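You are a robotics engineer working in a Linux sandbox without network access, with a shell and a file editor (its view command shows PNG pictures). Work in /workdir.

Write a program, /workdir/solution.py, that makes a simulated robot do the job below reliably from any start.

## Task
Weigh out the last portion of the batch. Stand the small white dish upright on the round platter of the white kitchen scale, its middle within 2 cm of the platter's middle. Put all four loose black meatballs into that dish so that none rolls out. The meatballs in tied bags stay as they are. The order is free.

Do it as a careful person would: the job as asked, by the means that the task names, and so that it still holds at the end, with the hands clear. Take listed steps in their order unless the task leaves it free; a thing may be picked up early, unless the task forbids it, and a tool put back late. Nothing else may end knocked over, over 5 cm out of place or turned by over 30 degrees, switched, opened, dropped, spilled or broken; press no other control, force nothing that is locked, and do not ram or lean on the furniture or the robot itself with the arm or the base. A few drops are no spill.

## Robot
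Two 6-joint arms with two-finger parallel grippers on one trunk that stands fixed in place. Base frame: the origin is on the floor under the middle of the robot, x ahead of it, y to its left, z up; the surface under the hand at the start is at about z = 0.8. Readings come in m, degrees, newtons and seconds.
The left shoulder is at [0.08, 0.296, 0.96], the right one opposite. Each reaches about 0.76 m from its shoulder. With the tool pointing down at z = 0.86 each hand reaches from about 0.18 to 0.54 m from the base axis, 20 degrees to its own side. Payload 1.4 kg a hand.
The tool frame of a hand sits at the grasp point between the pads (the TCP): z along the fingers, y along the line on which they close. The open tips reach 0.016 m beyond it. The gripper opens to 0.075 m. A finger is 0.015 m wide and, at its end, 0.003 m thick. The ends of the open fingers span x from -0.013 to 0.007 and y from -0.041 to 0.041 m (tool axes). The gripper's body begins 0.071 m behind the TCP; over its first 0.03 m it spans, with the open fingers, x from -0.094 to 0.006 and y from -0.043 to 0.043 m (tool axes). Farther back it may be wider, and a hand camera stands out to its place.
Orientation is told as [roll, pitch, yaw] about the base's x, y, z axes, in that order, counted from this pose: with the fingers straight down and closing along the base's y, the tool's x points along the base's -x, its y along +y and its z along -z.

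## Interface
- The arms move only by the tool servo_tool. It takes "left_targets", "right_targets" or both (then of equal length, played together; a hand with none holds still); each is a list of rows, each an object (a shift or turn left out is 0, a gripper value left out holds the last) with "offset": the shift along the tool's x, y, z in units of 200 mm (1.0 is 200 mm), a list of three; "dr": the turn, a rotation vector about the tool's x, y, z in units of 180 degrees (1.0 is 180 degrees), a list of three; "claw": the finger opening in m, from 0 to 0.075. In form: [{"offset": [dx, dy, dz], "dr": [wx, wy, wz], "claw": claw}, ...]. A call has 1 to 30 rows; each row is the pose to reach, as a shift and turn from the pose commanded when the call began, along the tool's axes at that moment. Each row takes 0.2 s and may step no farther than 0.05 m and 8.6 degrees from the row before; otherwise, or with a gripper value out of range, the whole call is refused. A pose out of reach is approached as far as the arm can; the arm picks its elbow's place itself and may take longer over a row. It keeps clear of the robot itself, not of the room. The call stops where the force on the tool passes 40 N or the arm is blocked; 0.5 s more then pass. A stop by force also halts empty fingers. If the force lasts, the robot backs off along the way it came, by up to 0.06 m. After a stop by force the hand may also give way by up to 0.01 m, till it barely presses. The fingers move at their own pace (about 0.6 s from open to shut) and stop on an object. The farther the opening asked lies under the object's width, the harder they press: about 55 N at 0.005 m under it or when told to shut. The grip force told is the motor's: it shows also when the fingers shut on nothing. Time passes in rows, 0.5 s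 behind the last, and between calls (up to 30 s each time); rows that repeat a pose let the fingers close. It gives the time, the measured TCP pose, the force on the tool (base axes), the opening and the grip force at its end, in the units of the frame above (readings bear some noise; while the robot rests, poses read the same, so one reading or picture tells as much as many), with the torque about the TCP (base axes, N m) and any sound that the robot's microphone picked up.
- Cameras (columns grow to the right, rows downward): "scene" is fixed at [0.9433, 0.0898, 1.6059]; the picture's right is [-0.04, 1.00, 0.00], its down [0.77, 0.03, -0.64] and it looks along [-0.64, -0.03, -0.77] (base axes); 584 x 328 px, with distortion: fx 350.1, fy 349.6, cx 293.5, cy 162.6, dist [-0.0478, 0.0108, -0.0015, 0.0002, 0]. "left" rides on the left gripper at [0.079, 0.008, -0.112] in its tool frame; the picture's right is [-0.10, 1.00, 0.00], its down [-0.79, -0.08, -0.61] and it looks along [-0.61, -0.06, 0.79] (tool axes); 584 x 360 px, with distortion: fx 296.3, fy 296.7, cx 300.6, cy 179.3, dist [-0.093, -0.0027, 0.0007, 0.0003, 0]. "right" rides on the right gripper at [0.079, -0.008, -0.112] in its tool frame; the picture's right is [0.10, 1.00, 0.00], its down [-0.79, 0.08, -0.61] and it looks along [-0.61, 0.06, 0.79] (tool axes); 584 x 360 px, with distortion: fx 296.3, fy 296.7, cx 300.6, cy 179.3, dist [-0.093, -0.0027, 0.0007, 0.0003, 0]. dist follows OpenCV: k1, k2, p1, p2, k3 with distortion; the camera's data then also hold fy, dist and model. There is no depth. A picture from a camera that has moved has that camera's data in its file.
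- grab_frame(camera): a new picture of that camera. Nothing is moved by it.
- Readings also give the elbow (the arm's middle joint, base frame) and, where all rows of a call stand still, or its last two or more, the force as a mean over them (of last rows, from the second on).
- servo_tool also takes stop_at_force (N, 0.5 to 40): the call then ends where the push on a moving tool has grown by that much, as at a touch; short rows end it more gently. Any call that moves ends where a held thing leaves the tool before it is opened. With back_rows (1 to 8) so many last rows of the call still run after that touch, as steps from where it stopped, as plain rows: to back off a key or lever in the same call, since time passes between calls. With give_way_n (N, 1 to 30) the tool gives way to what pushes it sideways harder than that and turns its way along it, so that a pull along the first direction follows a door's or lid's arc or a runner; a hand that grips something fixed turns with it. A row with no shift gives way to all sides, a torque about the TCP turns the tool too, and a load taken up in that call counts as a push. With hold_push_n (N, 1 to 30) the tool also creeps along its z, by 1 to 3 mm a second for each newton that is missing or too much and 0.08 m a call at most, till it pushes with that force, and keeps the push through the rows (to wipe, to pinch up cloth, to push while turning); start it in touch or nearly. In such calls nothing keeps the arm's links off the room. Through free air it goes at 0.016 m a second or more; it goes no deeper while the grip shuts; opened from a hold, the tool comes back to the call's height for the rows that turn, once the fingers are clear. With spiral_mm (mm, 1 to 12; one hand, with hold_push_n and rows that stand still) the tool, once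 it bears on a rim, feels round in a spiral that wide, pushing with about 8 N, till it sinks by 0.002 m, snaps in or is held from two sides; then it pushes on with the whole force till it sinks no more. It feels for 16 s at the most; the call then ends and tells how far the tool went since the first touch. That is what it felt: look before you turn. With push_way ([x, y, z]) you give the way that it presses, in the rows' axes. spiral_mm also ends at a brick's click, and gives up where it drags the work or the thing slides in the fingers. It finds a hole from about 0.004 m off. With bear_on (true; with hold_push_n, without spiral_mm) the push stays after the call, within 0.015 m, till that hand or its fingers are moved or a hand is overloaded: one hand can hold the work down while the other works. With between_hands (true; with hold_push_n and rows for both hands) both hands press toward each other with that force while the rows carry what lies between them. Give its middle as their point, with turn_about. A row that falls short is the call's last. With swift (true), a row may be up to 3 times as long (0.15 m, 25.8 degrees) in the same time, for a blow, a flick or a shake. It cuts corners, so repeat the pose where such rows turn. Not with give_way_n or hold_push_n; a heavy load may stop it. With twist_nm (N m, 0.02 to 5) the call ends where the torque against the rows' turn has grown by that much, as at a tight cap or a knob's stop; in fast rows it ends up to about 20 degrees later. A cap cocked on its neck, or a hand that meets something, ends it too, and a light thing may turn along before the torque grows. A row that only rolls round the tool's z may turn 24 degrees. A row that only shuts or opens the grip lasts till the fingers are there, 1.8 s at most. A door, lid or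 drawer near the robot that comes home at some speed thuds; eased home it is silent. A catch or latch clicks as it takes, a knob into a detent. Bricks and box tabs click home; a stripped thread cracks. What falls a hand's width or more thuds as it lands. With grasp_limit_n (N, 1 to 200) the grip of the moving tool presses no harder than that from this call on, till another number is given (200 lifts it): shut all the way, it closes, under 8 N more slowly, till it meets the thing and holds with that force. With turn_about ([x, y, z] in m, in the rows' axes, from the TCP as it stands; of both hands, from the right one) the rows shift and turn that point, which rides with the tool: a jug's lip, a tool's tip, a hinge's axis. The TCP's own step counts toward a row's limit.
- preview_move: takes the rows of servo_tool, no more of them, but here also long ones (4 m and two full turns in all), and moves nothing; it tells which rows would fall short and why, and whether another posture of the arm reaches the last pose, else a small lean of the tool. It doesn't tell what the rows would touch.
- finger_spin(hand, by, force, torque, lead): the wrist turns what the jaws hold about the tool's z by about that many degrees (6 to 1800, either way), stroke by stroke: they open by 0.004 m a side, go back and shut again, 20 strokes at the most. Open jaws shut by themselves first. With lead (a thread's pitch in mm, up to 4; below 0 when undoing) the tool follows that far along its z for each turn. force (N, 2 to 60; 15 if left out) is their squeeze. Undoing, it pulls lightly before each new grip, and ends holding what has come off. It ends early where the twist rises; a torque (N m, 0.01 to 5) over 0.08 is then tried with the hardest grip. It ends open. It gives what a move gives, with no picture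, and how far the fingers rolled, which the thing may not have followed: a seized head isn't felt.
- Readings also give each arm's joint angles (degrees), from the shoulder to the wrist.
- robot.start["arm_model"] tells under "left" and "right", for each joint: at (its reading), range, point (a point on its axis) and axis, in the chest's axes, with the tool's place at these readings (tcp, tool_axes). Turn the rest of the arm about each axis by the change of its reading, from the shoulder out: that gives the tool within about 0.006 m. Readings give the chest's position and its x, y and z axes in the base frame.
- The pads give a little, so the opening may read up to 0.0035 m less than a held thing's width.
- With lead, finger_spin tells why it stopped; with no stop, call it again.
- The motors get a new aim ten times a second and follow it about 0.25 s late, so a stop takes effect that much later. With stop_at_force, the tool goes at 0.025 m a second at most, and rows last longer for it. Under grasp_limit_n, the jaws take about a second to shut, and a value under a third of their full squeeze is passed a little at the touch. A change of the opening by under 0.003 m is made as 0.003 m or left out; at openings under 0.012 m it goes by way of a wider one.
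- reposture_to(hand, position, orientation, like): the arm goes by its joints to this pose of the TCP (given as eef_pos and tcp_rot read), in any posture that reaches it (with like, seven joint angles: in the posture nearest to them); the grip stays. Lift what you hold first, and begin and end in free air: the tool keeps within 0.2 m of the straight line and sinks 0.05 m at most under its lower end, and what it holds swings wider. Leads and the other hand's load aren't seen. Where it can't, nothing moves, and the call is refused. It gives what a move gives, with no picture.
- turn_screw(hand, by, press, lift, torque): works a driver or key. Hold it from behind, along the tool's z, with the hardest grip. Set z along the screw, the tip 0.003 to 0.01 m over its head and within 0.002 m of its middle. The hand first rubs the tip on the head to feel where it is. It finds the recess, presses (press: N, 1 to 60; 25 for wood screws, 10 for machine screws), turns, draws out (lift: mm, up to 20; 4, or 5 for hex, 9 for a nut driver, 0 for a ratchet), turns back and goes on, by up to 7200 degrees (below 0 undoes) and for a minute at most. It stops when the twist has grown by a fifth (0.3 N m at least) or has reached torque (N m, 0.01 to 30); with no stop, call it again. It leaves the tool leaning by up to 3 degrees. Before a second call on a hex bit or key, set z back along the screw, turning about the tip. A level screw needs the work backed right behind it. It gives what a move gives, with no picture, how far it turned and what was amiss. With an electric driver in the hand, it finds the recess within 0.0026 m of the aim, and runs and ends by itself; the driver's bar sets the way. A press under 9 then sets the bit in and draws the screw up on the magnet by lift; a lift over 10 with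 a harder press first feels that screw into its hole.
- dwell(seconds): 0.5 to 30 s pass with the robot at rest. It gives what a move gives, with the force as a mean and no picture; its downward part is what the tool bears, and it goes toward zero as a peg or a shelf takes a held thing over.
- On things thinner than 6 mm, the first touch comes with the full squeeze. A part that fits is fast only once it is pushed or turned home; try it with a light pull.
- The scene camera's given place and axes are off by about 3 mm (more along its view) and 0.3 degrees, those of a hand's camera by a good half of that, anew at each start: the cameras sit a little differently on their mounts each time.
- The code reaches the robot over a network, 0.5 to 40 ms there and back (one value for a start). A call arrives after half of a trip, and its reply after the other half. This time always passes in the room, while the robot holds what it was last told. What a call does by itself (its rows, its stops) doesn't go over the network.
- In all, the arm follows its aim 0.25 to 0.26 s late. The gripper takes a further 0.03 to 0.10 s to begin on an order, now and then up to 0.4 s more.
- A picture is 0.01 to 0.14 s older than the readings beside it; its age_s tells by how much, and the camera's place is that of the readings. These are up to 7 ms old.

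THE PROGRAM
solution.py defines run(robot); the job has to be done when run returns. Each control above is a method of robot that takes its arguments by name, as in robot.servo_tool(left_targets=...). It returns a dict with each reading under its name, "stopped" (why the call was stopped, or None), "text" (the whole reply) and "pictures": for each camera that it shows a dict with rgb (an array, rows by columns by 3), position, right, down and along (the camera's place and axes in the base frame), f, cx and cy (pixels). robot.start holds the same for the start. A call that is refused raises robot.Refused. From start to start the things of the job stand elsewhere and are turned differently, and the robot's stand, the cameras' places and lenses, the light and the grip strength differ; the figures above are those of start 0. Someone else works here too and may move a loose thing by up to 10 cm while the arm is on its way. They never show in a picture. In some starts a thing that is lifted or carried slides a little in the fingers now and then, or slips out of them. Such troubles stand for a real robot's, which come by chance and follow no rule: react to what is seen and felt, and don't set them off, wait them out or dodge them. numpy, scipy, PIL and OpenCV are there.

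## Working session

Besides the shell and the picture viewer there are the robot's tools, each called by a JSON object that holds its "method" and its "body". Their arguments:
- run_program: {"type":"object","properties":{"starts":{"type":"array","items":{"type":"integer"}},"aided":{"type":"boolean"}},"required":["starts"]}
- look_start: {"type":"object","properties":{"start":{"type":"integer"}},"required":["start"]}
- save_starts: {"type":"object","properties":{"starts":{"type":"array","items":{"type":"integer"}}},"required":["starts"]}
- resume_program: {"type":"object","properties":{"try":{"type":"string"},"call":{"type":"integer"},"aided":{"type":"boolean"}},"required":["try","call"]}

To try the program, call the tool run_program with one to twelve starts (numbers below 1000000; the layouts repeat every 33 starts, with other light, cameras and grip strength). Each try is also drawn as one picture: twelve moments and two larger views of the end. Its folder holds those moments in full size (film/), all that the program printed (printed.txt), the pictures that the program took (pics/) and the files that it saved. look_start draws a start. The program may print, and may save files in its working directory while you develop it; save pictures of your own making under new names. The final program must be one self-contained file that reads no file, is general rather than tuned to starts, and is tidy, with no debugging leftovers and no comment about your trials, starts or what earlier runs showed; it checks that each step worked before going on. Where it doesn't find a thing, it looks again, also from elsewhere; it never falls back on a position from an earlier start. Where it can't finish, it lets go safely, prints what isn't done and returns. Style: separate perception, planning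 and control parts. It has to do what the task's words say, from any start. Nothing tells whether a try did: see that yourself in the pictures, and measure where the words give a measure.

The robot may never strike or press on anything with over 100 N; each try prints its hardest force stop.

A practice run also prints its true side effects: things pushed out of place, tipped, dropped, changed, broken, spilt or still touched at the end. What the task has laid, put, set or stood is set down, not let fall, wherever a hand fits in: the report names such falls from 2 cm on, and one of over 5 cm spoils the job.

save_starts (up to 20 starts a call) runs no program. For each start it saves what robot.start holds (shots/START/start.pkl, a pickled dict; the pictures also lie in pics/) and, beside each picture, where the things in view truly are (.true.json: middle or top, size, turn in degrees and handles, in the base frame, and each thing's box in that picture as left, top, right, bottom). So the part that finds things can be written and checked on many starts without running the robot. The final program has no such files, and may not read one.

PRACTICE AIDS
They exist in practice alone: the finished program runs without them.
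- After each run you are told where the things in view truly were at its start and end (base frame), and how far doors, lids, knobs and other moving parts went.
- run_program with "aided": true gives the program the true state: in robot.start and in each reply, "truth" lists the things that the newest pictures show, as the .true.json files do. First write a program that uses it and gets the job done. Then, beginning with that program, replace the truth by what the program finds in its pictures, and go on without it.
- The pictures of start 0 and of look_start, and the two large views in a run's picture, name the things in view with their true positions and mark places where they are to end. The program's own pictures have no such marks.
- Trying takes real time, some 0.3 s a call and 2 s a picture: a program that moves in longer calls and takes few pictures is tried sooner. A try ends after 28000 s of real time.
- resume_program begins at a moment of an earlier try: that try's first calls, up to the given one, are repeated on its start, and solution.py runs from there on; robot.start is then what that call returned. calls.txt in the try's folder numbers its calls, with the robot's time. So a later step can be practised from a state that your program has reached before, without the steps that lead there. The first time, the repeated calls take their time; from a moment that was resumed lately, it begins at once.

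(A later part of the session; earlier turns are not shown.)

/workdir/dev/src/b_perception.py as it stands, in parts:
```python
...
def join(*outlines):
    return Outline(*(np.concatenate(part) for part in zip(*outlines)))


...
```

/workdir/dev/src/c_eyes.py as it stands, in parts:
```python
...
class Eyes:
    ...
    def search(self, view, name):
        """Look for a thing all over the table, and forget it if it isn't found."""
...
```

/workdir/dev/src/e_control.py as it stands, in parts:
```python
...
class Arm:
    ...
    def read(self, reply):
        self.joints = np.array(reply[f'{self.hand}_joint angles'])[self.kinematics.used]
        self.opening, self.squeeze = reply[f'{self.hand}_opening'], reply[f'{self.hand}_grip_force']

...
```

```bash
cd /workdir/dev; cat x_grip2.py | head -50; echo ----; cat t_grip7.py | head -40; echo ----; cd ../runs; grep -l "limit\|lim " */printed.txt | head -20; for d in $(ls -d 0[0-9][0-9]_* | cut -c1-3 | uniq); do f=$(ls -d ${d}_* | head -1); n=$(wc -l < $f/printed.txt 2>/dev/null); echo -n "$d:$n "; done
```

```text
_N, _BALLS = 30, 4
def _grips(self, seed):
    robot, out, rnd = self.arm.robot, [], np.random.default_rng(seed)
    def rd(r): return r['left_opening'] * 1e3, r['left_grip_force'], bool(r['stopped']), r['time']
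    def go(c, **k): return rd(robot.servo_tool(left_targets=[{'claw': c / 1e3}], **k))
    def nudge(o): return go(o - 2.55)
    def give(f): return 1.45 * max(f, 0.0) ** 0.65
    def trial(start, w):
        a = go(start + 3, grasp_limit_n=200); b = go(a[0] - 2.1); c = nudge(b[0])
        out.append((w, start, a, b, c)); return c[:2]
    clear, widths, o, low = 30.0, [], 0, 0
    while len(out) < _N and clear > 19:
        if not widths:
            o, f = trial(clear, 0); clear = min(o + 1.3, clear - 1)
            if f > 0.9: widths = [o + give(f)]
            continue
        w = np.median(widths[-5:])
        o, f = trial(max(w + rnd.uniform(-0.3, 1.1), o + 0.6), w)
        if f > 0.5: widths.append(o + give(f)); low = 0
        else: low += 1
        if low > 1: widths, low, clear = [], 0, o + 1.8
    self.arm.start_afresh(); go(36)
    return out
def _test(self):
    self.park_other_arm(); self.survey(); res = []
    balls = list(self.loose)
    for i, b in enumerate(balls[:_BALLS]):
        try:
            self.loose = [x for x in balls if x is not b]
            self.estimate.place('ball', standing(*b))
            self.reach_for('ball', lambda: self.planner().take_ball(self.estimate['ball'][:3]))
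            res.append(_grips(self, int(b[0] * 1e6)))
            self.rise(0.06); self.survey()
        except Setback as e: print(e); self.attempt(self.withdraw)
    _pk.dump(res, open('grips.pkl', 'wb'))
Job.run = _test
----
import glob,pickle,sys,numpy as np
for f in sorted(glob.glob(f'/workdir/runs/{sys.argv[1]}*/grips.pkl')):
    for g in pickle.load(open(f,'rb')):
        print(f.split('/')[-2][9:],' '.join('%.1f>%.1f/%.1f%s(%.1f)'%(b[0],b[0]-c[0]+c[1]/5.3,c[1],'!'*c[2],c[3]-b[3]) for w,st,a,b,c in g[:int(sys.argv[2])]))
----
003:39 004:79 005:0 006:47 007:3 008:2 009:17 010:1 011:0 012:0 013:0 014:0 015:1 016:0 017:0 018:0 019:0 020:0 021:1 022:0 023:5 024:0 025:2 026:9 027:3 028:1 029:8 030:2 031:0 032:0 033:1 034:3 035:18 036:22 037:9 038:24 039:0 040:12 041:0 042:0 043:0 044:0 045:1 046:0 047:16 048:5 049:0 050:14 051:0 052:1 053:0 054:0 055:0 056:0 057:2 058:0 059:0 060:0 061:0 062:0 063:0 064:0 065:0 066:0 067:0 068:1 069:0 070:1 071:0 072:1 073:0 074:2 075:1 076:1 077:2 078:6 079:15 080:1 081:1 082:1 083:6 084:1 085:1 086:1 087:0 088:0 089:17 090:2 091:1 092:0 093:0 094:1 095:21 096:17 097:2 098:1 099:1 
```

```bash
cd /workdir/runs; for r in 034 035 036 037 038 040 047 050; do for f in $(ls -d ${r}_* | head -2); do echo "## $f"; head -12 $f/printed.txt | cut -c1-200; done; done; ls */grips.pkl; cd ../dev; head -30 g1.py g2.py g3.py x_grip.py x_twice.py | cut -c1-200
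```

```text
## 034_start5
1 2.2s 24.7/1.4 24.7/1.2 24.7/0.9 | 2.1s 22.4/2.6 22.4/3.4 22.4/3.6 | 2.3s 23.8/1.5 23.8/1.3 23.8/1.9 | 2.2s 20.6/5.8 18.4/4.8 18.7/5.4 | 2.3s 20.2/2.8 20.2/1.9 20.2/2.1 | 2.0s 19.1/4.4 19.1/4.0 19.1/
2 2.4s 19.8/2.1 19.8/2.7 19.8/3.0 | 1.9s 19.0/4.8 19.0/4.2 19.0/4.8 | 2.3s 20.4/2.2 20.4/2.6 20.4/2.3 | 2.2s 20.2/2.1 20.2/2.1 20.2/2.5 | 2.4s 19.8/2.7 19.8/2.7 19.8/3.0 | 2.1s 19.0/4.6 19.0/4.3 19.0/
3 2.5s 19.7/3.3 19.7/2.7 19.7/2.7 | 1.9s 19.6/3.6 19.7/2.9 19.7/3.1 | 2.4s 19.6/3.1 19.6/3.5 19.6/3.1 | 1.9s 19.6/2.7 19.6/3.5 19.6/3.5 | 2.5s 19.6/3.3 19.6/3.3 19.6/2.7 | 1.9s 19.6/3.5 19.6/3.0 19.6/
## 035_start5
{'centre': [0.596, 0.22, 0.814], 'size': [0.029, 0.026, 0.026], 'yaw': -14.0, 'tilt': 0, 'foot_top_z': [0.801, 0.828]}
26>25.6/0.3,25.6/0.4
25>24.8/0.6,24.8/0.4
24>24.1/1.2,24.0/0.8['stopped in row 2 (left hand): the held thing left the tool; the commanded pose is now the measured one']
23>22.3/3.0,22.3/3.4['stopped in row 2 (left hand): the held thing left the tool; the commanded pose is now the measured one']
22>21.7/4.2,21.7/4.4['stopped in row 2 (left hand): the held thing left the tool; the commanded pose is now the measured one']
21.5>21.0/6.0,21.0/5.6['stopped in row 2 (left hand): the held thing left the tool; the commanded pose is now the measured one']
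21>21.2/0.1,21.2/0.0['stopped in row 2 (left hand): the held thing left the tool; the commanded pose is now the measured one']
24>24.2/0.0,24.2/0.0
20.5>20.2/0.0,20.2/0.1
24>24.2/0.0,24.2/0.1
20>20.2/0.0,20.2/0.0
## 036_start0
200 3.2
[[-0.2  0.2 -0.4  0.   0.4 -0.2  0.2  0.5 -0.1  0.3 -0.4  0.   0.4 -0.2  0.2  0.5 -0.2  0.2 -0.3  0.   0.4 -0.2  0.1  0.5 -0.1]
 [ 0.1 -0.5 -0.2  0.2 -0.4 -0.   0.4 -0.4  0.  -0.5 -0.1  0.2 -0.4 -0.   0.3 -0.3  0.1 -0.5 -0.1  0.2 -0.4 -0.   0.4 -0.3  0.1]
 [ 0.1  0.   0.   0.1  0.   0.   0.   0.2  0.1  0.2  0.   0.   0.1  0.   0.1  0.   0.   0.2  0.1  0.1  0.   0.   0.1  0.1  0.1]] 1.0280000000000018
200 6
[[ 0.  -0.5 -0.2  0.2 -0.4 -0.   0.3 -0.4  0.  -0.5 -0.2  0.2 -0.4 -0.   0.4 -0.3  0.1 -0.5 -0.2  0.2 -0.4 -0.   0.4 -0.4  0. ]
 [ 0.1 -0.5 -0.2  0.2 -0.4 -0.   0.4 -0.4  0.  -0.5 -0.1  0.2 -0.4 -0.   0.3 -0.3  0.1 -0.5 -0.1  0.2 -0.4 -0.   0.4 -0.3  0.1]
 [ 0.   0.1  0.   0.   0.   0.   0.   0.1  0.   0.   0.   0.1  0.   0.1  0.2  0.   0.   0.1  0.   0.1  0.   0.1  0.   0.1  0. ]] 0.9039999999999995
1 mm steps [34.  31.  31.  31.  28.1 28.1 28.1 25.  25.  25.  22.1 22.1 22.1 19.1 19.1 19.1 16.1]
2 mm steps [31.  31.  28.1 25.  25.  22.1 19.1 19.1 16.1]
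3 mm steps [31.  28.1 25.  22.1 19.1 16.1]
2 3.2
## 036_start5
200 3.2
[[ 0.2 -0.3  0.   0.4 -0.2  0.2  0.5  0.   0.4 -0.3  0.   0.4 -0.2  0.2  0.5 -0.2  0.2 -0.3  0.   0.4 -0.2  0.2  0.5  0.   0.4]
 [-0.5 -0.1  0.2 -0.4  0.   0.4 -0.4  0.  -0.5 -0.1  0.2 -0.4  0.   0.4 -0.2  0.2 -0.5 -0.1  0.2 -0.4  0.   0.4 -0.3  0.  -0.5]
 [ 0.   0.1  0.   0.1  0.   0.1  0.1  0.1  0.   0.1  0.   0.1  0.   0.   0.1  0.1  0.   0.1  0.   0.1  0.1  0.1  0.2  0.1  0.1]] 1.0919999999999996
200 6
[[-0.5 -0.1  0.2 -0.4  0.   0.4 -0.4  0.  -0.5 -0.1  0.2 -0.4  0.   0.4 -0.1  0.2 -0.5 -0.1  0.2 -0.4  0.   0.4 -0.4  0.  -0.5]
 [-0.5 -0.1  0.2 -0.4  0.   0.4 -0.4  0.  -0.5 -0.1  0.2 -0.4  0.   0.4 -0.2  0.2 -0.5 -0.1  0.2 -0.4  0.   0.4 -0.3  0.  -0.5]
 [ 0.   0.   0.1  0.1  0.1  0.   0.   0.1  0.   0.1  0.1  0.1  0.1  0.   0.   0.1  0.   0.1  0.1  0.1  0.   0.1  0.1  0.1  0. ]] 0.8640000000000014
1 mm steps [33.5 33.5 30.5 30.5 30.5 27.5 27.5 27.5 24.5 24.5 24.5 21.5 21.5 21.5 18.5 18.5 18.5]
2 mm steps [33.5 30.5 27.5 27.5 24.5 21.5 21.5 18.5 15.5]
3 mm steps [30.5 27.5 24.5 21.5 18.5 15.5]
2 3.2
## 037_start5
[0.5896, 0.2234, 0.8206]
two 29>28.6/0.1 28>27.5/0.0 27>26.5/0.1 26>26.5/0.1 25>26.5/0.1 24>23.8/2.0!2  23>23.2/2.5!2  22>21.6/4.3!2  [0.5922, 0.2225, 0.8218]
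two 29>28.8/0.1 28>27.8/0.1 27>26.6/0.0 26>25.7/0.6 25>24.8/0.3 24>24.1/1.4 23>23.4/1.4 22>21.4/5.0 [0.5922, 0.2227, 0.8218]
single 29>29.4/0.0 28>29.4/0.0 27>26.4/0.0 26>26.4/0.0 25>26.4/0.1 24>23.8/1.4!1  23>23.2/1.9!1  22>22.3/0.4!1  21>22.3/0.1 20>19.4/0.1 19>17.6/2.7 [0.5923, 0.2229, 0.8219]
single 29>28.6/0.1 28>27.6/0.0 27>26.6/0.1 26>25.6/0.1 25>24.6/0.1 24>23.6/0.1 23>22.6/0.0 22>21.6/0.0 21>20.6/0.1 20>19.7/0.5 19>19.0/0.7!1  18>18.2/1.7 17>15.6/9.0 [0.5923, 0.2229, 0.8219]
three 29>28.6/0.0 28>27.6/0.1 27>27.4/0.0 26>27.4/0.1 25>24.4/0.1 24>23.9/0.1 23>22.9/0.1 22>21.8/0.1 21>20.9/0.2 20>20.0/0.5 19>19.1/0.7 18>17.9/0.1 17>16.9/0.2 16>16.1/1.1 [0.5924, 0.2231, 0.822]
three 29>29.2/0.0 28>28.1/0.0 27>26.9/0.2 26>26.4/0.1 25>26.4/0.0 24>23.4/0.1 23>23.4/0.0 22>23.4/0.0 21>20.4/0.2 20>20.4/0.0 19>20.4/0.1 18>17.4/0.1 17>17.3/0.0 16>17.3/0.1 [0.5924, 0.2231, 0.822]
direct 29>29.3/0.0 26>26.3/0.1 23>23.3/0.1 20>20.3/0.0 17>17.3/0.1 [0.5925, 0.2231, 0.822]
direct 29>29.3/0.0 26>26.3/0.0 23>23.3/0.0 20>20.3/0.0 17>17.3/0.1 [0.5925, 0.2231, 0.822]
## 038_start5
26.5/0.0 25.6/0.9 24.8/1.1 | 1.1 0.6 0.4
26.8/0.1 25.8/0.4 24.7/1.1 | 0.5 1.0 0.5
26.6/0.0 25.8/0.7 25.0/0.7 24.2/1.2!1  | 1.4 0.9 1.5
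27.2/0.1 26.2/0.0 25.0/0.1 23.9/0.1 22.9/0.4 21.8/0.9 21.2/0.8 20.2/0.0 19.3/0.2 18.2/0.2 17.5/0.8 15.4/4.5!2  | 4.2 4.9 4.1
27.4/0.1 26.4/0.1 25.4/0.1 24.4/0.1 23.4/0.0 22.4/0.0 21.4/0.1 20.4/0.0 19.4/0.1 18.4/0.2 15.7/4.1 | 3.8 3.7 3.2
26.6/0.1 25.7/0.1 24.7/0.1 23.8/0.1 22.6/0.1 21.6/0.2 20.6/0.0 19.6/0.1 19.3/0.2 18.2/0.3 17.2/0.8 16.3/1.9 | 2.3 2.3 2.9
27.4/0.0 26.4/0.0 25.4/0.1 24.4/0.1 23.4/0.0 22.4/0.2 21.4/0.1 20.4/0.1 19.4/0.1 18.4/0.8 15.7/3.1 | 3.5 3.5 3.5
26.6/0.0 25.7/0.1 24.7/0.1 23.8/0.1 23.4/0.0 22.1/0.0 20.9/0.0 19.9/0.1 19.0/0.1 17.9/0.9 17.2/0.9 14.8/6.3 | 6.2 6.7 5.9
26.8/0.0 25.8/0.1 24.8/0.1 23.8/0.1 22.8/0.0 21.8/0.0 20.8/0.1 19.8/0.2 18.8/0.0 17.9/0.2 17.2/1.5 | 0.9 2.0 1.2
27.1/0.2 26.2/0.2 24.8/0.1 23.8/0.2 22.8/0.1 21.8/0.0 21.0/0.0 20.0/0.0 19.0/0.0 18.0/0.3 15.6/3.8 | 3.3 3.7 4.0
26.6/0.1 25.6/0.1 24.6/0.0 23.6/0.0 22.6/0.1 21.6/0.1 20.6/0.0 19.6/0.1 18.6/0.1 17.8/0.4 17.0/1.3!1  | 1.4 1.3 0.9
27.0/0.0 25.7/0.1 24.7/0.1 23.8/0.0 22.7/0.1 21.7/0.0 20.6/0.0 19.7/0.0 18.7/0.2 17.8/1.5 | 0.6 0.6 1.1
## 040_start5
Traceback (most recent call last):
  File "solution.py", line 14, in run
    poll(robot, 40)
    ~~~~^^^^^^^^^^^
  File "solution.py", line 6, in poll
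    r = robot.grab_frame(camera='right'); out.append('%.2f:%.1f/%.1f' % (r['time'], r['left_opening'] * 1e3, r['left_grip_force'])); time.sleep(pause)
                                                                         ~^^^^^^^^
KeyError: 'time'
## 047_start5
33.5: 30.5+0.0/0.0(1.3) 27.5+0.0/0.0(1.2) 24.5+0.2/1.0(1.3) 21.5+1.7/2.4(5.5) | +1.7/1.8
34.2: 31.2-0.0/0.1(1.3) 28.2-0.0/0.1(1.2) 25.2+0.1/1.4(1.2) 22.2+1.4/1.4(5.5) 19.2+0.8/0.0!(1.7) 16.2+0.4/2.4(0.7) | +0.4/3.1
34.6: 31.6-0.2/0.1(1.3) 28.6+0.0/0.1(0.7) 25.6-0.2/0.1(1.2) 22.6-0.0/0.1(0.8) 19.6-0.2/0.0(1.2) 16.6+0.4/2.3(1.2) | +0.4/2.1
33.0: 30.0+0.0/0.1(0.7) 27.0+0.0/0.1(1.2) 24.0+0.0/0.1(1.3) 21.0+0.0/0.0(0.7) 18.0+0.1/0.5(0.7) 15.0+1.3/0.1(1.4) 12.0+0.4/0.5(1.3) 9.0-0.7/51.1!(1.1) | -0.8/50.9
34.2: 31.2-0.0/0.0(1.2) 28.2-0.0/0.0(1.2) 25.2-0.0/0.0(1.3) 22.2-0.0/0.1(1.2) 19.2-0.0/0.0(1.2) 16.2-0.0/0.0(1.3) 13.2-0.0/0.0(0.7) 10.2+0.4/4.5!(1.3) | +1.1/2.3
35.3: 32.3+0.0/0.0(1.2) 29.3+0.0/0.0(1.2) 26.3+0.0/0.1(1.3) 23.3+0.0/0.0(0.7) 20.3+0.0/0.1(1.2) 17.3+0.0/0.1(1.3) 14.3+0.0/0.1(1.2) 11.3+0.3/1.4(1.2) | +0.3/1.5
32.6: 29.6+0.0/0.0(0.7) 26.6+0.0/0.1(1.2) 23.6+0.0/0.1(1.3) 20.6+0.0/0.0(1.2) 17.6+0.0/0.0(1.2) 14.6+0.0/0.1(0.8) 11.6+0.3/1.3(0.7) 8.6+0.0/30.5!(0.8) | +1.8/5.3
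34.4: 31.4+0.0/0.0(0.7) 28.4+0.0/0.0(1.2) 25.4+0.0/0.2(1.3) 22.4+0.0/0.1(1.2) 19.4+0.0/0.1(1.3) 16.4+0.0/0.0(1.2) 13.4+0.0/0.1(0.7) 10.4-0.3/6.3(1.2) | +1.1/2.1
34.6: 31.6+0.0/0.0(0.7) 28.6+0.0/0.1(1.2) 25.6+0.0/0.0(0.8) 22.6-0.0/0.1(1.2) 19.6-0.0/0.0(1.2) 16.6+0.0/0.1(1.3) 13.6-0.0/0.1(1.2) 10.6+0.4/2.7(1.2) | +0.4/2.9
33.1: 30.1+0.0/0.2(1.2) 27.1+0.0/0.0(1.2) 24.1+0.0/0.1(1.3) 21.1+0.0/0.0(1.2) 18.1+0.0/0.1(1.3) 15.1+0.0/0.1(1.2) 12.1+0.3/0.8(0.7) 9.1+1.6/4.2!(1.0) | +1.6/4.7
33.7: 30.7+0.0/0.1(1.2) 27.7-0.0/0.1(1.3) 24.7-0.0/0.0(1.2) 21.7-0.0/0.0(1.2) 18.7+0.0/0.1(1.3) 15.7-0.0/0.0(0.7) 12.7-0.0/0.6(1.2) 9.7+1.1/1.9!(0.8) | +1.3/3.1
35.0: 32.0+0.0/0.0(0.7) 29.0+0.0/0.0(1.2) 26.0+0.0/0.1(1.3) 23.0+0.0/0.0(0.7) 20.0+0.0/0.0(1.2) 17.0+0.0/0.1(1.3) 14.0+0.0/0.0(0.7) 11.0+0.5/2.4(0.7) | +0.4/1.7
## 050_start5
 26.5+0.0/0.0(1.0) 24.5+0.2/0.7(0.7) 22.7+0.5/2.3!(1.6) > 23.2/2.3
 25.0+0.2/0.6(0.9) 23.2+0.4/1.6!(0.9) 21.6+0.7/3.1(1.0) > 22.3/3.7
 26.3+0.0/0.1(0.9) 24.4-1.2/1.9(1.2) 21.1+0.7/3.9(0.9) > 21.8/4.2
 25.9+0.0/0.0(0.9) 23.9+0.2/0.9(0.9) 22.1+0.5/2.4(0.7) > 22.7/2.4
 26.7-0.1/0.1(1.0) 24.7+0.1/0.5(0.7) 22.8+0.4/2.0!(1.0) > 23.2/2.0
 25.2+0.1/0.6(0.7) 23.3+0.3/1.6!(1.0) 21.6+0.6/3.3(0.9) > 22.2/3.1
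 26.2+0.0/0.0(0.7) 24.2+0.2/0.6(0.9) 22.4+0.5/2.6!(1.0) > 22.8/1.9
 25.9+0.0/0.1(1.0) 23.9+0.2/0.8(0.7) 22.1+0.5/2.4!(1.0) > 22.6/2.9
 26.6-0.0/0.0(0.7) 24.6+0.1/0.4(0.8) 22.7+0.5/2.0!(0.9) > 23.2/2.3
 25.0+0.2/0.4(0.9) 23.2+0.3/1.3!(1.0) 21.5+0.7/3.5(0.9) > 22.2/3.6
 26.2+0.0/0.0(0.9) 24.2-0.0/1.0(0.9) 22.3+0.5/2.5!(1.0) > 22.8/2.1
 25.8+0.0/0.3(0.9) 23.8+0.3/0.9(0.9) 22.1+0.5/3.1!(1.1) > 22.6/3.6
042_start1/grips.pkl
042_start14/grips.pkl
042_start5/grips.pkl
042_start6/grips.pkl
044_start14/grips.pkl
044_start15/grips.pkl
044_start16/grips.pkl
044_start17/grips.pkl
044_start5/grips.pkl
049_start14/grips.pkl
049_start16/grips.pkl
049_start17/grips.pkl
049_start23/grips.pkl
049_start5/grips.pkl
049_start6/grips.pkl
051_start14/grips.pkl
051_start17/grips.pkl
051_start23/grips.pkl
051_start5/grips.pkl
053_start14/grips.pkl
053_start16/grips.pkl
053_start17/grips.pkl
053_start23/grips.pkl
053_start5/grips.pkl
054_start14/grips.pkl
054_start17/grips.pkl
054_start23/grips.pkl
054_start5/grips.pkl
055_start23/grips.pkl
056_start23/grips.pkl
==> g1.py <==
import numpy as np, sys, time, pickle
def poll(robot, n):
    out = []
    for i in range(n):
        r = robot.grab_frame(camera='left'); p = r['pictures']['left']
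        out.append((p['rgb'][170:250].mean(2).astype(np.uint8), p.get('age_s')))
    return out
def run(robot):
    D = []
    for k, (limit, claw) in enumerate(((1, 0.0), (7, 0.05))):
        robot.servo_tool(left_targets=[{'claw': 0.075}] * 2, grasp_limit_n=200)
        r = robot.servo_tool(left_targets=[{'claw': claw, 'offset': [0, 0, 0.02 * (-1) ** k]}], grasp_limit_n=limit)
        pics = poll(robot, 45)
        r2 = robot.dwell(seconds=0.5)
        D.append((limit, r['time'], r['left_opening'], pics, r2['time'], r2['left_opening']))
    pickle.dump(D, open('d.pkl', 'wb'))

==> g2.py <==
import numpy as np, pickle
def run(robot):
    rnd, D, sign = np.random.default_rng(0), [], [1]
    def go(c, wait=False, **k):
        row = {'claw': c / 1e3}
        if not wait:
            sign[0] *= -1; row['offset'] = [0, 0, 0.02 * sign[0]]
        r = robot.servo_tool(left_targets=[row], **k)
        return r['left_opening'] * 1e3, r['left_grip_force'], bool(r['stopped']), r['time']
    for rep in range(14):
        for mode in ((1, 2.0), (1, 3.0), (200, 2.0), (9, 2.0)):
            o = go(66 + 3 * rnd.random(), True, grasp_limit_n=mode[0])[0]
            for k in range(15):
                a = go(o - mode[1])
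                b = a
                if abs(a[0] - (o - 3)) > 0.6 or k == 14:
                    r = robot.dwell(seconds=1.0); b = r['left_opening'] * 1e3, r['left_grip_force']
                D.append((mode, o, a, b)); o = b[0]
                if o < 18: break
    pickle.dump(D, open('d.pkl', 'wb'))

==> g3.py <==
import numpy as np, pickle
def run(robot):
    def rd(r): return r['left_opening'] * 1e3, r['left_grip_force'], bool(r['stopped']), r['time']
    def go(c, **k): return rd(robot.servo_tool(left_targets=[{'claw': c / 1e3}], **k))
    for rep in range(14):
        o, f, s, t = go(34 + rep % 2, grasp_limit_n=200); out = ''; step = round(o - 26.5 + rep % 2)
        for n in range(6):
            aim = o - step
            o, f, s, t1 = go(aim + 0.4); out += ' %.1f%+.1f/%.1f%s(%.1f)' % (aim, o - aim, f, '!' * s, t1 - t)
            if f >= 2.0 or o < 18: break
            o, _, s, t = go(o + 4); step = 6
        r = rd(robot.dwell(seconds=1.5)); print(out, '> %.1f/%.1f' % r[:2])
    go(40)

==> x_grip.py <==
def _grips(self):
    robot, out, rnd = self.arm.robot, [], np.random.default_rng(1)
    def rd(r): return r['left_opening'] * 1e3, r['left_grip_force'], bool(r['stopped']), r['time']
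    def go(c, **k): return rd(robot.servo_tool(left_targets=[{'claw': c / 1e3}], **k))
    widths = []
    for k in range(22):
        o, f, s, t = go(36 + 2 * rnd.random(), grasp_limit_n=200); tries = []
        step = round(o - 28.5 + (k > 0) * (k % 2))
        for n in range(8):
            aim = o - step
            o, f, s, t1 = go(aim + 0.4); tries.append((aim, o, f, s, t1 - t))
            if f >= 2.0 or o < 18: break
            o, _, s, t = go(o + 4); step = 6
        r = rd(robot.dwell(seconds=1.5)); out.append((tries, r))
        widths.append(r[0] + 1.45 * max((r[1] + f) / 2, 0.3) ** 0.65)
        if len(widths) > 2 and max(widths[-2:]) < np.median(widths[:3]) - 3: break
    self.arm.start_afresh(); self.arm.set_fingers(0.036)
    return out
def _test(self):
    self.park_other_arm(); self.survey(); res = []
    balls = list(self.loose)
    for i, b in enumerate(balls):
        try:
            self.loose = [x for x in balls if x is not b]
            self.estimate.place('ball', standing(*b))
            self.reach_for('ball', lambda: self.planner().take_ball(self.estimate['ball'][:3]))
            res.append(_grips(self))
            self.rise(0.06); self.survey()
        except Setback as e: print(e); self.attempt(self.withdraw)
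    _pk.dump(res, open('grips.pkl', 'wb'))

==> x_twice.py <==

_let = Job.let_go
_serve = Planner.serve_ball
def _serve2(self, *a):
    g = _serve(self, *a); _NOW['grip'] = g; return g
Planner.serve_ball = _serve2
_init = Job.__init__
def _init2(self, robot):
    _init(self, robot); _NOW['var'] = min(_VAR, key=lambda r: np.abs(np.array(r[:2]) - robot.start['left_eef_pos'][:2]).sum())[2]; print('variant', _NOW['var'])
Job.__init__ = _init2
def _let2(self, opening):
    if not (self.holds('ball') and self.delivered == 0): return _let(self, opening)
    g, v, d = _NOW['grip'], _NOW['var'], self.estimate['dish'][:3]
    if v == 1:
        self.slide(d, g, 1.3); self.arm.robot.dwell(seconds=2); self.slide(d, g, 0.5); self.land(d, g)
        return _let(self, opening)
    _let(self, opening); self.slide(d, g, 1)
    self.travel(self.planner().lookout(d, 0.1)); self.open_to(FULLY_OPEN)
    s = self.eyes.look('left'); b = self.eyes.balls_in_dish(s, 1)
    ball = to_base(self.estimate['dish'], b[0]) + 0.002 * UP
    P = self.planner(); axes, costs = P.orientations(ball, range(-90, 91, 10), range(-15, 51, 3), (-12, -6, 0, 6, 12))
    re = -axes[..., 2] * (0.062 / -axes[:, 2, 2])[:, None]
    g = P.best_of([P.choose(ball, -axes @ [0, 0, 0.011], axes, re, costs, 0.036, 0.004, -0.003)], 'x')
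    self.open_to(0.036); self.hover(ball, g); self.eyes.look('left'); self.slide(ball, g, 0.42); self.eyes.look('left'); self.land(ball, g)
    print('pinched again', self.arm.pinch(0.029, 0.019))
    if v == 2:
        self.slide(ball, g, 1); self.arm.robot.dwell(seconds=2); print('still', self.arm.grips()); self.slide(ball, g, 0.4); self.land(ball + 0.002 * UP, g)
    self.arm.set_fingers(0.034); self.slide(ball, g, 1); _NOW['skip'] = True
Job.let_go = _let2
_slide = Job.slide
```

```bash
cd /workdir/dev; cat > t_pin.py <<'P'
import glob,re,sys,numpy as np
def pinches(first=57):
    for d in sorted(glob.glob('/workdir/runs/[01]*')):
        n=d.split('/')[-1]
        if int(n[:3])<first: continue
        try: L=open(d+'/dbg.txt').read().split('\n')
        except Exception: continue
        ev=None
        for i,l in enumerate(L):
            if 'LANDED' in l: ev=[]
            elif ev is not None:
                m=re.search(r'([\d.]+) +claw ([\d.]+) -> ([\d.]+) grip (-?[\d.]+)',l)
                if m: ev.append([float(m[3])*1e3,[float(m[4])],float(m[1]),float(m[3])*1e3]); continue
                m=re.search(r'settled ([\d.]+) grip (-?[\d.]+)',l)
                if m and ev: ev[-1][1].append(float(m[2])); ev[-1][3]=float(m[1])*1e3; continue
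                if 'PINCHED' in l and len(ev)%3==0:
                    rest=[]
                    for x in L[i+1:]:
                        if '== survey' in x: break
                        rest.append(x)
                    yield n,[ev[k:k+3] for k in range(0,len(ev),3)],rest
                ev=None
if __name__=='__main__':
    A=list(pinches()); print(len(A),'pinches',sum(len(t) for _,t,_ in A),'tries')
    fin=np.array([np.mean(t[-1][2][1]) for _,t,_ in A]); print('final',np.histogram(fin,[0,.95,1.1,1.3,1.5,1.7,2,2.5,3,5,50])[0])
    al=np.array([np.mean(x[2][1]) for _,t,_ in A for x in t]); print('all',np.histogram(al,[-1,.2,.35,.5,.65,.8,.95,1.1,1.3,1.5,1.7,2,2.5,3,5,50])[0])
    for n,t,rest in A:
        s=np.mean(t[-1][2][1]); prev=np.mean(t[-2][2][1]) if len(t)>1 else 0
        if s>1.75 or prev>0.75 or any('SETBACK' in x for x in rest):
            print(n[:3]+n[9:].rjust(3),' | '.join('%.1f/%.1f>%.1f/%.2f'%(x[1][0],x[1][1][0],x[2][3],np.mean(x[2][1])) for x in t[-3:]),'SB '+[x for x in rest if 'SETBACK' in x][0].split('SETBACK')[1][:40] if any('SETBACK' in x for x in rest) else '')
P
python3 t_pin.py
```

```text
223 pinches 713 tries
final [ 0 48 70 51 22 17 10  3  1  1]
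all [278  28  28  33  49  68  54  70  51  22  17  10   3   1   1]
057 23 28.8/0.1>26.0/0.40 | 28.0/0.2>25.2/0.00 | 26.2/0.5>22.6/2.17 
057 23 30.8/0.1>27.8/0.80 | 29.8/0.1>27.0/1.17 
057 27 28.9/0.0>25.9/0.57 | 28.1/0.0>25.2/0.93 | 27.4/0.2>24.4/1.87 
057 27 28.9/0.0>25.9/0.10 | 27.0/0.0>24.1/0.87 | 26.3/0.1>23.3/1.17 
057 28 28.7/0.1>25.8/0.47 | 27.8/0.0>24.9/0.90 | 26.7/0.1>24.1/1.33 
057 28 31.0/0.0>28.1/0.90 | 30.2/0.0>27.3/0.83 | 29.3/0.3>25.8/2.20 
057 29 30.4/0.1>27.8/0.77 | 29.7/0.1>26.8/1.27 
057 29 29.0/0.0>26.0/0.10 | 26.8/0.2>24.0/0.87 | 26.0/0.0>23.2/1.30 
057 30 28.1/0.1>25.0/0.63 | 27.2/0.0>24.5/0.87 | 26.5/0.0>23.8/1.93 
057 30 29.0/0.1>25.9/0.00 | 27.0/0.2>24.1/0.87 | 26.3/0.0>23.4/1.30 
057 31 28.6/0.0>25.6/0.37 | 27.5/0.1>24.8/0.30 | 25.7/0.2>23.0/1.90 
057 31 26.8/0.1>24.1/0.67 | 26.1/0.1>23.2/0.77 | 25.4/0.1>22.7/1.23 
057 32 29.1/0.1>26.0/0.10 | 27.0/0.1>24.2/0.80 | 26.3/0.1>23.4/1.70 
057 32 30.7/0.0>27.8/0.33 | 28.9/0.9>25.5/2.30 
057 32 29.1/0.1>26.0/0.10 | 27.0/0.1>24.2/0.23 | 25.2/0.5>21.6/2.77 
070 25 28.8/0.0>26.0/0.54 | 27.9/0.0>25.3/0.85 | 27.3/0.0>24.4/1.47 
070 32 29.1/0.0>26.0/0.05 | 27.0/0.0>24.2/0.86 | 26.0/0.0>23.4/1.29 
070 32 28.9/0.0>26.0/0.05 | 26.8/0.1>23.9/0.90 | 26.0/0.0>23.4/1.60 
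070  7 30.8/0.0>27.8/0.05 | 28.8/0.0>26.0/0.91 | 28.1/0.0>25.2/1.16 
081 32 29.4/0.0>26.5/0.05 | 27.3/0.0>24.7/0.89 | 26.5/0.0>23.9/1.47 
081 32 29.1/0.0>26.0/0.05 | 27.0/0.1>24.2/0.95 | 26.3/0.1>23.4/1.28 
082 32 29.1/0.0>26.0/0.05 | 27.0/0.0>24.2/0.77 | 26.0/0.1>23.4/1.24 
082 32 28.9/0.0>26.0/0.33 | 26.8/0.0>24.2/0.85 | 26.0/0.1>23.4/1.20 
085 32 29.1/0.0>26.0/0.05 | 27.0/0.1>24.2/0.76 | 26.0/0.0>23.4/1.20 
086 32 29.1/0.1>26.0/0.50 | 28.1/0.3>25.2/0.80 | 27.3/0.2>24.4/1.19 
090 26 28.1/0.0>25.2/0.62 | 27.1/0.1>24.2/0.84 | 26.4/0.0>23.5/1.70 
090 26 31.0/0.2>28.1/0.45 | 30.0/0.1>27.1/0.93 | 29.3/0.1>26.4/1.80 
090 26 29.0/0.1>25.9/0.05 | 26.9/0.1>24.0/0.85 | 26.2/0.1>23.5/1.24 
090 27 28.9/0.0>26.3/0.15 | 27.0/0.6>23.7/2.65 
090 27 30.7/0.0>27.8/0.15 | 28.9/0.4>24.4/3.15 
090 27 28.9/0.1>25.5/0.26 | 26.6/0.1>24.1/0.95 | 25.9/0.1>23.3/1.63 
090 28 29.0/0.0>26.1/0.53 | 28.1/0.0>25.2/0.90 | 27.3/0.1>23.8/2.00 
090 28 29.0/0.1>26.1/0.05 | 27.0/0.1>24.1/0.84 | 26.1/0.0>23.5/1.43 
090 29 31.0/0.0>28.1/0.56 | 30.1/0.1>27.3/0.90 | 29.3/0.7>25.5/2.60 
090 30 29.0/0.1>25.9/0.05 | 27.0/0.1>24.1/0.93 | 26.3/0.3>23.6/1.70 
090 30 31.0/0.0>28.1/0.78 | 30.1/0.5>27.4/1.29 
090 30 29.0/0.0>25.9/0.05 | 27.0/0.2>24.1/0.86 | 26.3/0.0>23.4/1.38 SB  the meatball does not get into the dish
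090 31 30.8/0.0>27.9/0.81 | 29.9/0.1>27.2/1.32 
091 27 31.1/0.1>28.1/0.76 | 30.0/0.1>27.4/1.26 
091 27 28.9/0.0>25.9/0.05 | 27.0/0.0>24.1/0.84 | 26.3/0.1>23.3/1.02 
098  0 29.0/0.0>26.0/0.00 | 27.0/0.2>24.1/0.83 | 26.2/0.1>23.4/1.22 
098  1 30.6/0.0>27.5/0.05 | 28.6/0.0>25.7/0.93 | 27.7/0.1>25.0/1.57 
098 10 29.1/0.0>26.1/0.05 | 27.0/0.1>24.0/0.84 | 26.1/0.0>23.4/1.43 
098 11 31.0/0.1>28.1/0.89 | 30.2/0.1>27.4/1.60 
098 11 29.2/0.1>25.9/0.51 | 28.1/0.0>25.2/0.15 | 25.9/0.0>23.4/2.15 
098 11 28.8/0.1>25.9/0.00 | 27.0/0.0>24.1/0.93 | 25.9/0.0>23.4/1.40 
098  2 31.2/0.0>28.0/0.95 | 30.4/0.1>27.2/1.50 
098  3 29.0/0.1>25.9/0.00 | 27.0/0.1>24.2/0.78 | 26.2/0.1>23.4/1.35 
098  4 30.9/0.0>28.1/0.86 | 30.1/0.0>27.4/1.05 
098  4 28.7/0.0>25.8/0.10 | 26.9/0.1>24.0/0.94 | 25.8/0.1>22.4/2.00 
098  5 31.0/0.0>28.2/0.85 | 30.2/0.1>26.6/2.45 
098  5 29.0/0.0>26.0/0.05 | 27.0/0.1>24.1/0.81 | 26.2/0.1>23.4/1.60 
098  6 30.8/0.1>28.1/0.78 | 30.0/0.1>27.3/1.33 
098  6 28.9/0.1>25.7/0.39 | 27.7/0.0>25.0/0.28 | 25.7/0.3>23.0/1.95 
098  7 29.0/0.1>26.1/0.49 | 28.1/0.1>25.2/0.78 | 27.2/0.0>24.5/1.26 
098  7 29.0/0.1>26.0/0.00 | 26.9/0.1>24.2/0.64 | 26.2/0.1>23.5/1.80 
098  8 29.1/0.0>26.0/0.44 | 28.2/0.0>25.1/0.79 | 27.3/0.1>24.2/1.14 
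098  8 28.8/0.1>25.7/0.44 | 27.9/0.1>24.8/0.82 | 27.0/0.0>24.2/1.65 
098  8 29.1/0.1>26.0/0.10 | 27.0/0.1>24.2/0.82 | 26.4/0.0>23.2/1.55 
099 12 30.8/0.1>28.1/0.91 | 29.9/0.1>27.2/1.50 
099 12 29.1/0.0>26.0/0.10 | 26.9/0.1>24.1/0.80 | 26.2/0.2>23.5/1.47 
099 13 30.8/0.0>27.8/0.82 | 29.9/0.1>27.2/1.95 
099 13 29.0/0.0>26.2/0.47 | 28.1/0.1>25.3/0.88 | 27.4/0.0>24.5/1.40 
099 14 31.0/0.1>28.1/0.40 | 30.0/0.0>27.1/0.85 | 29.0/0.1>26.4/1.55 
099 14 29.0/0.1>25.9/0.00 | 26.9/0.0>24.2/0.78 | 26.2/0.2>23.5/1.42 
099 14 28.8/0.0>25.9/0.15 | 26.9/0.0>24.0/0.79 | 25.9/0.0>23.0/1.33 
099 15 31.0/0.1>28.1/0.91 | 30.0/0.4>27.4/1.01 
099 15 29.0/0.1>26.1/0.10 | 27.1/0.0>24.1/0.85 | 26.1/0.0>23.4/1.32 
099 15 29.0/0.0>26.1/0.17 | 27.1/0.1>24.1/0.15 | 25.1/0.5>22.4/1.95 
099 16 29.0/0.0>26.1/0.38 | 28.1/0.0>25.1/0.85 | 27.1/0.1>24.4/1.43 
099 17 28.7/0.0>25.8/0.25 | 26.8/0.1>24.0/0.86 | 26.0/0.0>23.2/1.47 
099 17 29.0/0.1>26.1/0.46 | 28.1/0.1>25.2/0.91 | 27.2/0.1>24.5/1.36 
099 17 28.9/0.0>25.9/0.00 | 26.9/0.1>24.1/0.78 | 26.0/0.1>23.3/1.26 
099 18 29.0/0.0>26.0/0.10 | 26.9/0.0>24.2/0.91 | 26.2/0.0>23.5/1.47 
099 19 27.0/0.0>24.2/0.59 | 26.0/0.0>23.2/0.80 | 25.4/0.0>22.6/1.38 
099 20 30.5/0.0>27.1/1.85 
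099 20 29.0/0.0>26.0/0.05 | 27.0/0.0>24.2/0.79 | 26.2/0.0>23.4/1.65 
099 21 30.9/0.1>28.2/0.78 | 30.0/0.1>26.7/2.10 
099 21 28.8/0.1>25.8/0.05 | 26.7/0.1>24.0/0.89 | 25.8/0.1>23.1/1.40 
099  8 31.0/0.0>27.9/0.79 | 30.1/0.0>27.3/1.21 
099  8 29.1/0.0>26.0/0.00 | 27.0/0.1>24.2/0.82 | 26.0/0.1>23.2/1.12 
100 22 30.8/0.1>28.1/0.49 | 30.0/0.0>27.3/0.95 | 29.3/0.0>20.3/10.40 SB  the meatball has not come up with the f
100 22 30.4/0.0>27.7/0.05 | 28.5/0.0>25.7/0.84 | 27.7/1.0>25.0/1.09 
100 22 29.3/0.1>26.1/0.05 | 27.3/0.1>24.6/0.83 | 26.5/0.1>23.8/1.15 
100 23 30.8/0.0>27.8/0.81 | 29.8/0.1>27.2/1.00 
100 23 27.0/0.1>24.2/0.66 | 26.2/0.1>23.4/0.95 | 25.4/0.1>22.6/2.10 
100 23 28.8/0.1>25.8/0.29 | 26.8/0.0>24.0/0.91 | 26.0/0.1>23.2/1.05 
100 24 28.9/0.1>25.9/0.05 | 27.0/0.0>24.1/0.81 | 26.3/0.2>23.7/1.75 
100 24 28.9/0.1>26.3/0.40 | 28.1/0.0>25.2/0.84 | 27.4/0.1>24.4/1.00 
100 24 28.9/0.1>25.9/0.15 | 27.0/0.1>24.1/0.94 | 26.3/0.0>23.3/1.35 
100 26 29.0/0.1>25.9/0.15 | 26.9/0.2>24.0/0.76 | 26.2/0.1>23.5/1.32 
100 27 31.1/0.0>28.1/0.72 | 30.0/0.0>26.6/1.80 
100 27 28.9/0.0>25.9/0.48 | 27.8/0.1>25.2/0.86 | 27.0/0.2>24.1/1.43 
100 27 28.9/0.1>25.9/0.05 | 27.0/0.0>24.1/0.95 | 26.3/0.1>23.3/1.27 
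100 28 30.4/0.0>27.8/0.86 | 29.6/0.7>26.1/2.25 
100 28 28.7/0.1>25.8/0.10 | 26.7/0.1>23.8/0.85 | 25.8/0.1>23.2/0.97 
100 28 28.7/0.0>25.8/0.00 | 26.7/0.1>23.8/0.94 | 25.8/0.0>23.2/1.29 
100 29 31.0/0.0>28.1/0.89 | 30.1/0.0>26.6/1.95 
100 29 29.0/0.0>26.0/0.05 | 26.8/0.1>24.0/0.76 | 26.0/0.1>23.2/1.75 
100 30 31.0/0.0>28.3/0.85 | 30.2/0.1>27.4/1.48 
100 31 30.6/0.1>27.7/0.94 | 29.9/0.1>27.2/1.29 
100 31 29.0/0.0>25.9/0.10 | 27.0/0.1>24.1/0.85 | 26.3/0.1>23.4/1.32 
100 31 29.0/0.1>25.9/0.00 | 27.0/0.1>24.1/0.88 | 26.3/0.1>23.2/1.05 
100 32 28.1/0.1>25.2/0.77 | 27.0/0.1>24.2/0.86 | 26.3/0.0>23.7/1.30 
```

```bash
cd /workdir/runs; for r in 034 037 038 041 042 043 044 046 048 049 051 053 054 055 056; do f=$(ls -d ${r}_* | head -1); echo "## $f: $(grep -o 'grasp_limit_n=[^),]*' $f/solution.py | sort | uniq -c | tr '\n' ' ' | tr -s ' ')"; done; head -5 048*/printed.txt | cut -c1-300; cat ../dev/t_g2.py; ls */d.pkl; sed -n '/^def _grips/,/^def _test/p' 042_start5/solution.py
```

```text
## 034_start5:  1 grasp_limit_n=force 
## 037_start5:  1 grasp_limit_n=200 
## 038_start5:  1 grasp_limit_n=200 
## 041_start0:  1 grasp_limit_n=200 1 grasp_limit_n=limit 
## 042_start1:  1 grasp_limit_n=200 2 grasp_limit_n=mode[1] 
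## 043_start0:  1 grasp_limit_n=200 1 grasp_limit_n=limit 
## 044_start14:  1 grasp_limit_n=1 
## 046_start17:  1 grasp_limit_n=mode[0] 
## 048_start5:  1 grasp_limit_n=8 
## 049_start14:  1 grasp_limit_n=8 1 grasp_limit_n=force 
## 051_start14:  1 grasp_limit_n=200 1 grasp_limit_n=force 
## 053_start14:  1 grasp_limit_n=force 1 grasp_limit_n=limit 
## 054_start14:  1 grasp_limit_n=200 1 grasp_limit_n=force 
## 055_start23:  1 grasp_limit_n=200 1 grasp_limit_n=force 
## 056_start23:  1 grasp_limit_n=200 1 grasp_limit_n=force 
 26.5+0.0/0.1(1.2)+0.0/0.1 24.5+2.0/0.1(1.1)+2.0/0.0 24.5+0.2/0.3(1.6)+0.2/1.5 22.7+1.3/1.0(1.7)+1.3/1.6 22.0+0.6/3.1(1.6)+0.6/2.8 20.5+1.6/3.6(1.6)+1.7/3.9
 27.2+1.0/0.1(1.1)+1.0/0.1 25.2+3.0/0.1(1.1)+3.0/0.1 24.2+1.1/0.6(1.6)+1.1/0.3 23.3-0.3/2.8(1.7)-0.1/2.2 22.2+0.7/2.4(1.7)+0.8/2.7 21.0+1.4/2.9(1.6)+1.4/3.5
 27.4+2.0/0.1(1.1)+2.0/0.0 25.4+0.0/0.1(1.6)+0.0/0.4 23.5+0.7/1.2(1.7)+0.7/1.3 23.2-0.3/2.0(1.6)-0.2/2.1 22.0+0.8/2.6(1.6)+0.9/2.8 20.9+0.3/6.1(1.7)+0.1/5.8
 27.0+0.0/0.1(1.1)+0.0/0.1 25.0+0.1/0.6(1.6)+0.1/0.5 24.1+0.1/1.1(1.7)+0.1/1.2 23.3+1.2/0.6(1.7)+1.2/0.9 22.5+1.3/0.9(1.6)+1.3/1.7 20.8+1.4/3.1(1.6)+1.4/3.2 20.2+0.7/7.3(1.7)+0.4/6.5
 26.6+1.0/0.0(1.1)+1.0/0.1 24.6+0.1/0.6(1.6)+0.1/1.1 23.7+0.3/1.2(1.7)+0.3/0.8 23.0+3.0/0.0(1.7)+3.0/0.0 22.0+0.2/3.1(1.6)+0.2/3.4 21.2+1.2/2.4(1.6)+1.2/2.5 20.4+1.4/3.4(1.7)+1.4/4.2
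import pickle,glob,sys,numpy as np,collections
for f in sorted(glob.glob(f'/workdir/runs/{sys.argv[1]}*/d.pkl')):
    D=pickle.load(open(f,'rb')); print(f)
    for mode in sorted({d[0] for d in D}):
        X=[d for d in D if d[0]==mode]
        c=collections.Counter((round(d[2][0]-d[1]),round(d[3][0]-d[1]),'!'*d[2][2]) for d in X)
        print(' ',mode,len(X),sorted(c.items(),key=lambda x:-x[1]))
041_start0/d.pkl
043_start0/d.pkl
046_start17/d.pkl
046_start23/d.pkl
def _grips(self, mode):
    robot, out, rnd = self.arm.robot, [], np.random.default_rng(1)
    def go(*cs, **k):
        r = robot.servo_tool(left_targets=[{'claw': c / 1e3} for c in cs], **k)
        return r['left_opening'] * 1e3, r['left_grip_force'], bool(r['stopped']), r['time']
    first, widths = 29.0, []
    for k in range(25):
        t0 = go(33 + 3 * rnd.random(), grasp_limit_n=200)[3]; n = 1
        if mode[0] == 'shut': o, f, s, t = go(0, grasp_limit_n=mode[1])
        else:
            w = first + rnd.random()
            for n in range(1, 12):
                o, f, s, t = go(w, grasp_limit_n=mode[1])
                if f > 0.8: break
                w = o - mode[2]; t0 = go(o + 6)[3]
            first = o + 3.5
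        r = robot.dwell(seconds=1.0); out.append((o, f, s, t - t0, n, r['left_opening'] * 1e3, r['left_grip_force']))
        widths.append(o + 1.45 * max(f, 0.3) ** 0.65)
        if len(widths) > 2 and max(widths[-2:]) < np.median(widths[:3]) - 2.5: break
    self.arm.start_afresh(); self.arm.set_fingers(0.036)
    return out
def _test(self):
```

```bash
cd /workdir/runs; for r in 033 039 045 052 057 058 070 090; do f=$(ls -d ${r}_* | head -1); echo "$f: $(grep -h 'PINCH.* = \|GRIP_FORCE.* = \|BALL_FORCE.* = ' $f/solution.py | head -2 | tr -s ' ')"; done; cd ../dev; cat > t_pin2.py <<'P'
from t_pin import *
rows=[]
for n,t,rest in pinches(int(sys.argv[1]) if len(sys.argv)>1 else 57):
    s=np.mean(t[-1][2][1]); sq=[]
    for x in rest:
        if 'claw' in x: break
        m=re.search(r' sq (-?[\d.]+)',x)
        if m: sq.append(float(m[1]))
    left=sum('left the tool' in x and 'TEXT' in x for x in rest)
    if sq: rows.append((s,np.mean(sq),np.mean(sq[-2:]),left))
    if sq and (left or np.mean(sq[-3:])<0.7): print(n,'%.2f'%s,sq,left,[x.split('SETBACK')[1][:30] for x in rest if 'SETBACK' in x][:1])
R=np.array(rows)
for a,b in((0,.95),(.95,1.1),(1.1,1.3),(1.3,1.6),(1.6,4)):
    k=(R[:,0]>=a)&(R[:,0]<b)
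    if k.any(): print(a,b,k.sum(),R[k].mean(0).round(2),'sd',R[k,1].std().round(2))
P
python3 t_pin2.py
```

```text
033_start1:  DISH_FORCE, BALL_FORCE = 30, 5
039_start5: 
045_start15:  DISH_FORCE, BALL_FORCE = 30, 1
052_start16:  DISH_FORCE, BALL_FORCE = 30, 5
057_start23:  TOUCH, PINCH, NO_LIMIT = 0.35, 0.95, 200
058_start32: 
070_start25:  TOUCH, PINCH, NO_LIMIT = 0.35, 0.95, 200
090_start26:  TOUCH, PINCH, NO_LIMIT = 0.35, 0.95, 200
057_start23 0.97 [1.4, 1.1, 0.6, 0.3, 0.5] 0 []
057_start32 1.10 [0.4, 0.7, 0.9, 0.5, 0.6] 0 []
070_start32 0.96 [0.5, 1.0, 0.2, 0.8, 0.7] 0 []
098_start4 0.99 [1.4, 0.4, 0.6, 0.2, 0.8] 0 []
100_start22 10.40 [0.0] 0 [' the meatball has not come up ']
100_start30 1.04 [0.9, 1.1, 0.6, 0.5, 0.4] 0 []
0.95 1.1 48 [1.02 0.99 0.99 0.  ] sd 0.21
1.1 1.3 69 [1.19 1.17 1.17 0.  ] sd 0.22
1.3 1.6 66 [1.42 1.35 1.34 0.  ] sd 0.2
1.6 4 37 [1.98 1.76 1.78 0.  ] sd 0.46
```

```bash
cd /workdir/dev; cat > t_pin3.py <<'P'
from t_pin import *
A=list(pinches())
S=[(np.mean(x[2][1]),np.std(x[2][1],ddof=1),len(x[2][1])) for _,t,_ in A for x in t if len(x[2][1])>=4 and np.mean(x[2][1])<4]; S=np.array(S)
for a,b in zip([0,.2,.35,.5,.65,.8,1,1.2],[.2,.35,.5,.65,.8,1,1.2,3]):
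    k=(S[:,0]>=a)&(S[:,0]<b)
    if k.any(): print(a,b,k.sum(),'sd %.2f'%np.sqrt((S[k,1]**2).mean()))
free=np.array([x[0][1][0] for _,t,_ in A for x in t]); print('free',np.unique(free,return_counts=True))
b=np.array([x[1][1][0] for _,t,_ in A for x in t]); print('b',np.unique(b,return_counts=True))
T=[]
for n,t,rest in A:
    sq=[]
    for x in rest:
        if 'claw' in x: break
        m=re.search(r' sq (-?[\d.]+)',x)
        if m: sq.append(float(m[1]))
    if len(sq)>=5 and np.mean(t[-1][2][1])<1.5: T.append((np.mean(t[-1][2][1]),*sq[:2],*sq[-3:]))
T=np.array(T); print(len(T),T.mean(0).round(2),T.std(0).round(2)); print(np.cov(T[:,1:].T).round(3))
# slope between successive tries
D=np.array([(np.mean(a[2][1]),(np.mean(b[2][1])-np.mean(a[2][1]))/(a[2][3]-b[2][3]),np.mean(b[2][1]),b[1][0]-b[2][3],b[1][1][0]) for _,t,_ in A for a,b in zip(t,t[1:]) if np.mean(a[2][1])>.35 and a[2][3]>b[2][3]+.3])
for a,b in((.35,.5),(.5,.65),(.65,.8),(.8,.96)):
    k=(D[:,0]>=a)&(D[:,0]<b); print(a,b,k.sum(),'next',np.percentile(D[k,2],[5,25,50,75,95]).round(2),'overshoots',(D[k,3]>3.25).sum(),'touch at b',(D[k,4]>.25).sum())
N=np.array([(np.mean(a[2][1]),np.mean(b[2][1]),b[1][0]-b[2][3],b[1][1][0]) for _,t,_ in A for a,b in zip(t,t[1:]) if np.mean(a[2][1])<=.35])
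for a,b in((0,.12),(.12,.36)):
    k=(N[:,0]>=a)&(N[:,0]<b); print(a,b,k.sum(),'next',np.percentile(N[k,1],[5,25,50,75,95,100]).round(2),'overshoots',(N[k,2]>3.25).sum(),'touch at b',(N[k,3]>.25).sum())
F=np.array([(np.mean(t[0][2][1]),t[0][1][0]-t[0][2][3],t[0][1][1][0]) for _,t,_ in A]); print('first',np.percentile(F[:,0],[50,75,90,95,99,100]).round(2),((F[:,1]>3.25)&(F[:,0]>1)).sum(),(F[:,2]>.25).sum())
P
python3 t_pin3.py
```

```text
0 0.2 4 sd 0.20
0.2 0.35 23 sd 0.23
0.35 0.5 23 sd 0.26
0.5 0.65 29 sd 0.28
0.65 0.8 39 sd 0.31
0.8 1 75 sd 0.30
1 1.2 62 sd 0.30
1.2 3 66 sd 0.30
free (array([0. , 0.1, 0.2, 0.3, 0.5, 0.6, 0.7]), array([337, 332,  37,   4,   1,   1,   1]))
b (array([0. , 0.1, 0.2, 0.3, 0.4, 0.5, 0.6, 0.7, 0.9, 1. ]), array([307, 349,  35,   4,   4,   6,   2,   4,   1,   1]))
164 [1.2  1.2  1.16 1.18 1.2  1.14] [0.15 0.38 0.38 0.37 0.38 0.37]
[[0.146 0.046 0.043 0.05  0.02 ]
 [0.046 0.149 0.049 0.048 0.049]
 [0.043 0.049 0.135 0.045 0.055]
 [0.05  0.048 0.045 0.145 0.046]
 [0.02  0.049 0.055 0.046 0.138]]
0.35 0.5 28 next [0.28 0.66 0.78 0.88 1.03] overshoots 0 touch at b 1
0.5 0.65 33 next [0.63 0.9  1.1  1.27 1.6 ] overshoots 0 touch at b 2
0.65 0.8 49 next [0.8  1.17 1.27 1.35 1.71] overshoots 2 touch at b 1
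0.8 0.96 74 next [1.01 1.27 1.41 1.63 2.22] overshoots 8 touch at b 6
0 0.12 246 next [0.   0.1  0.39 0.82 1.12 2.17] overshoots 4 touch at b 2
0.12 0.36 60 next [0.   0.49 1.06 1.44 2.32 3.15] overshoots 5 touch at b 8
first [0.05 0.15 0.85 0.97 1.15 1.85] 1 2
```

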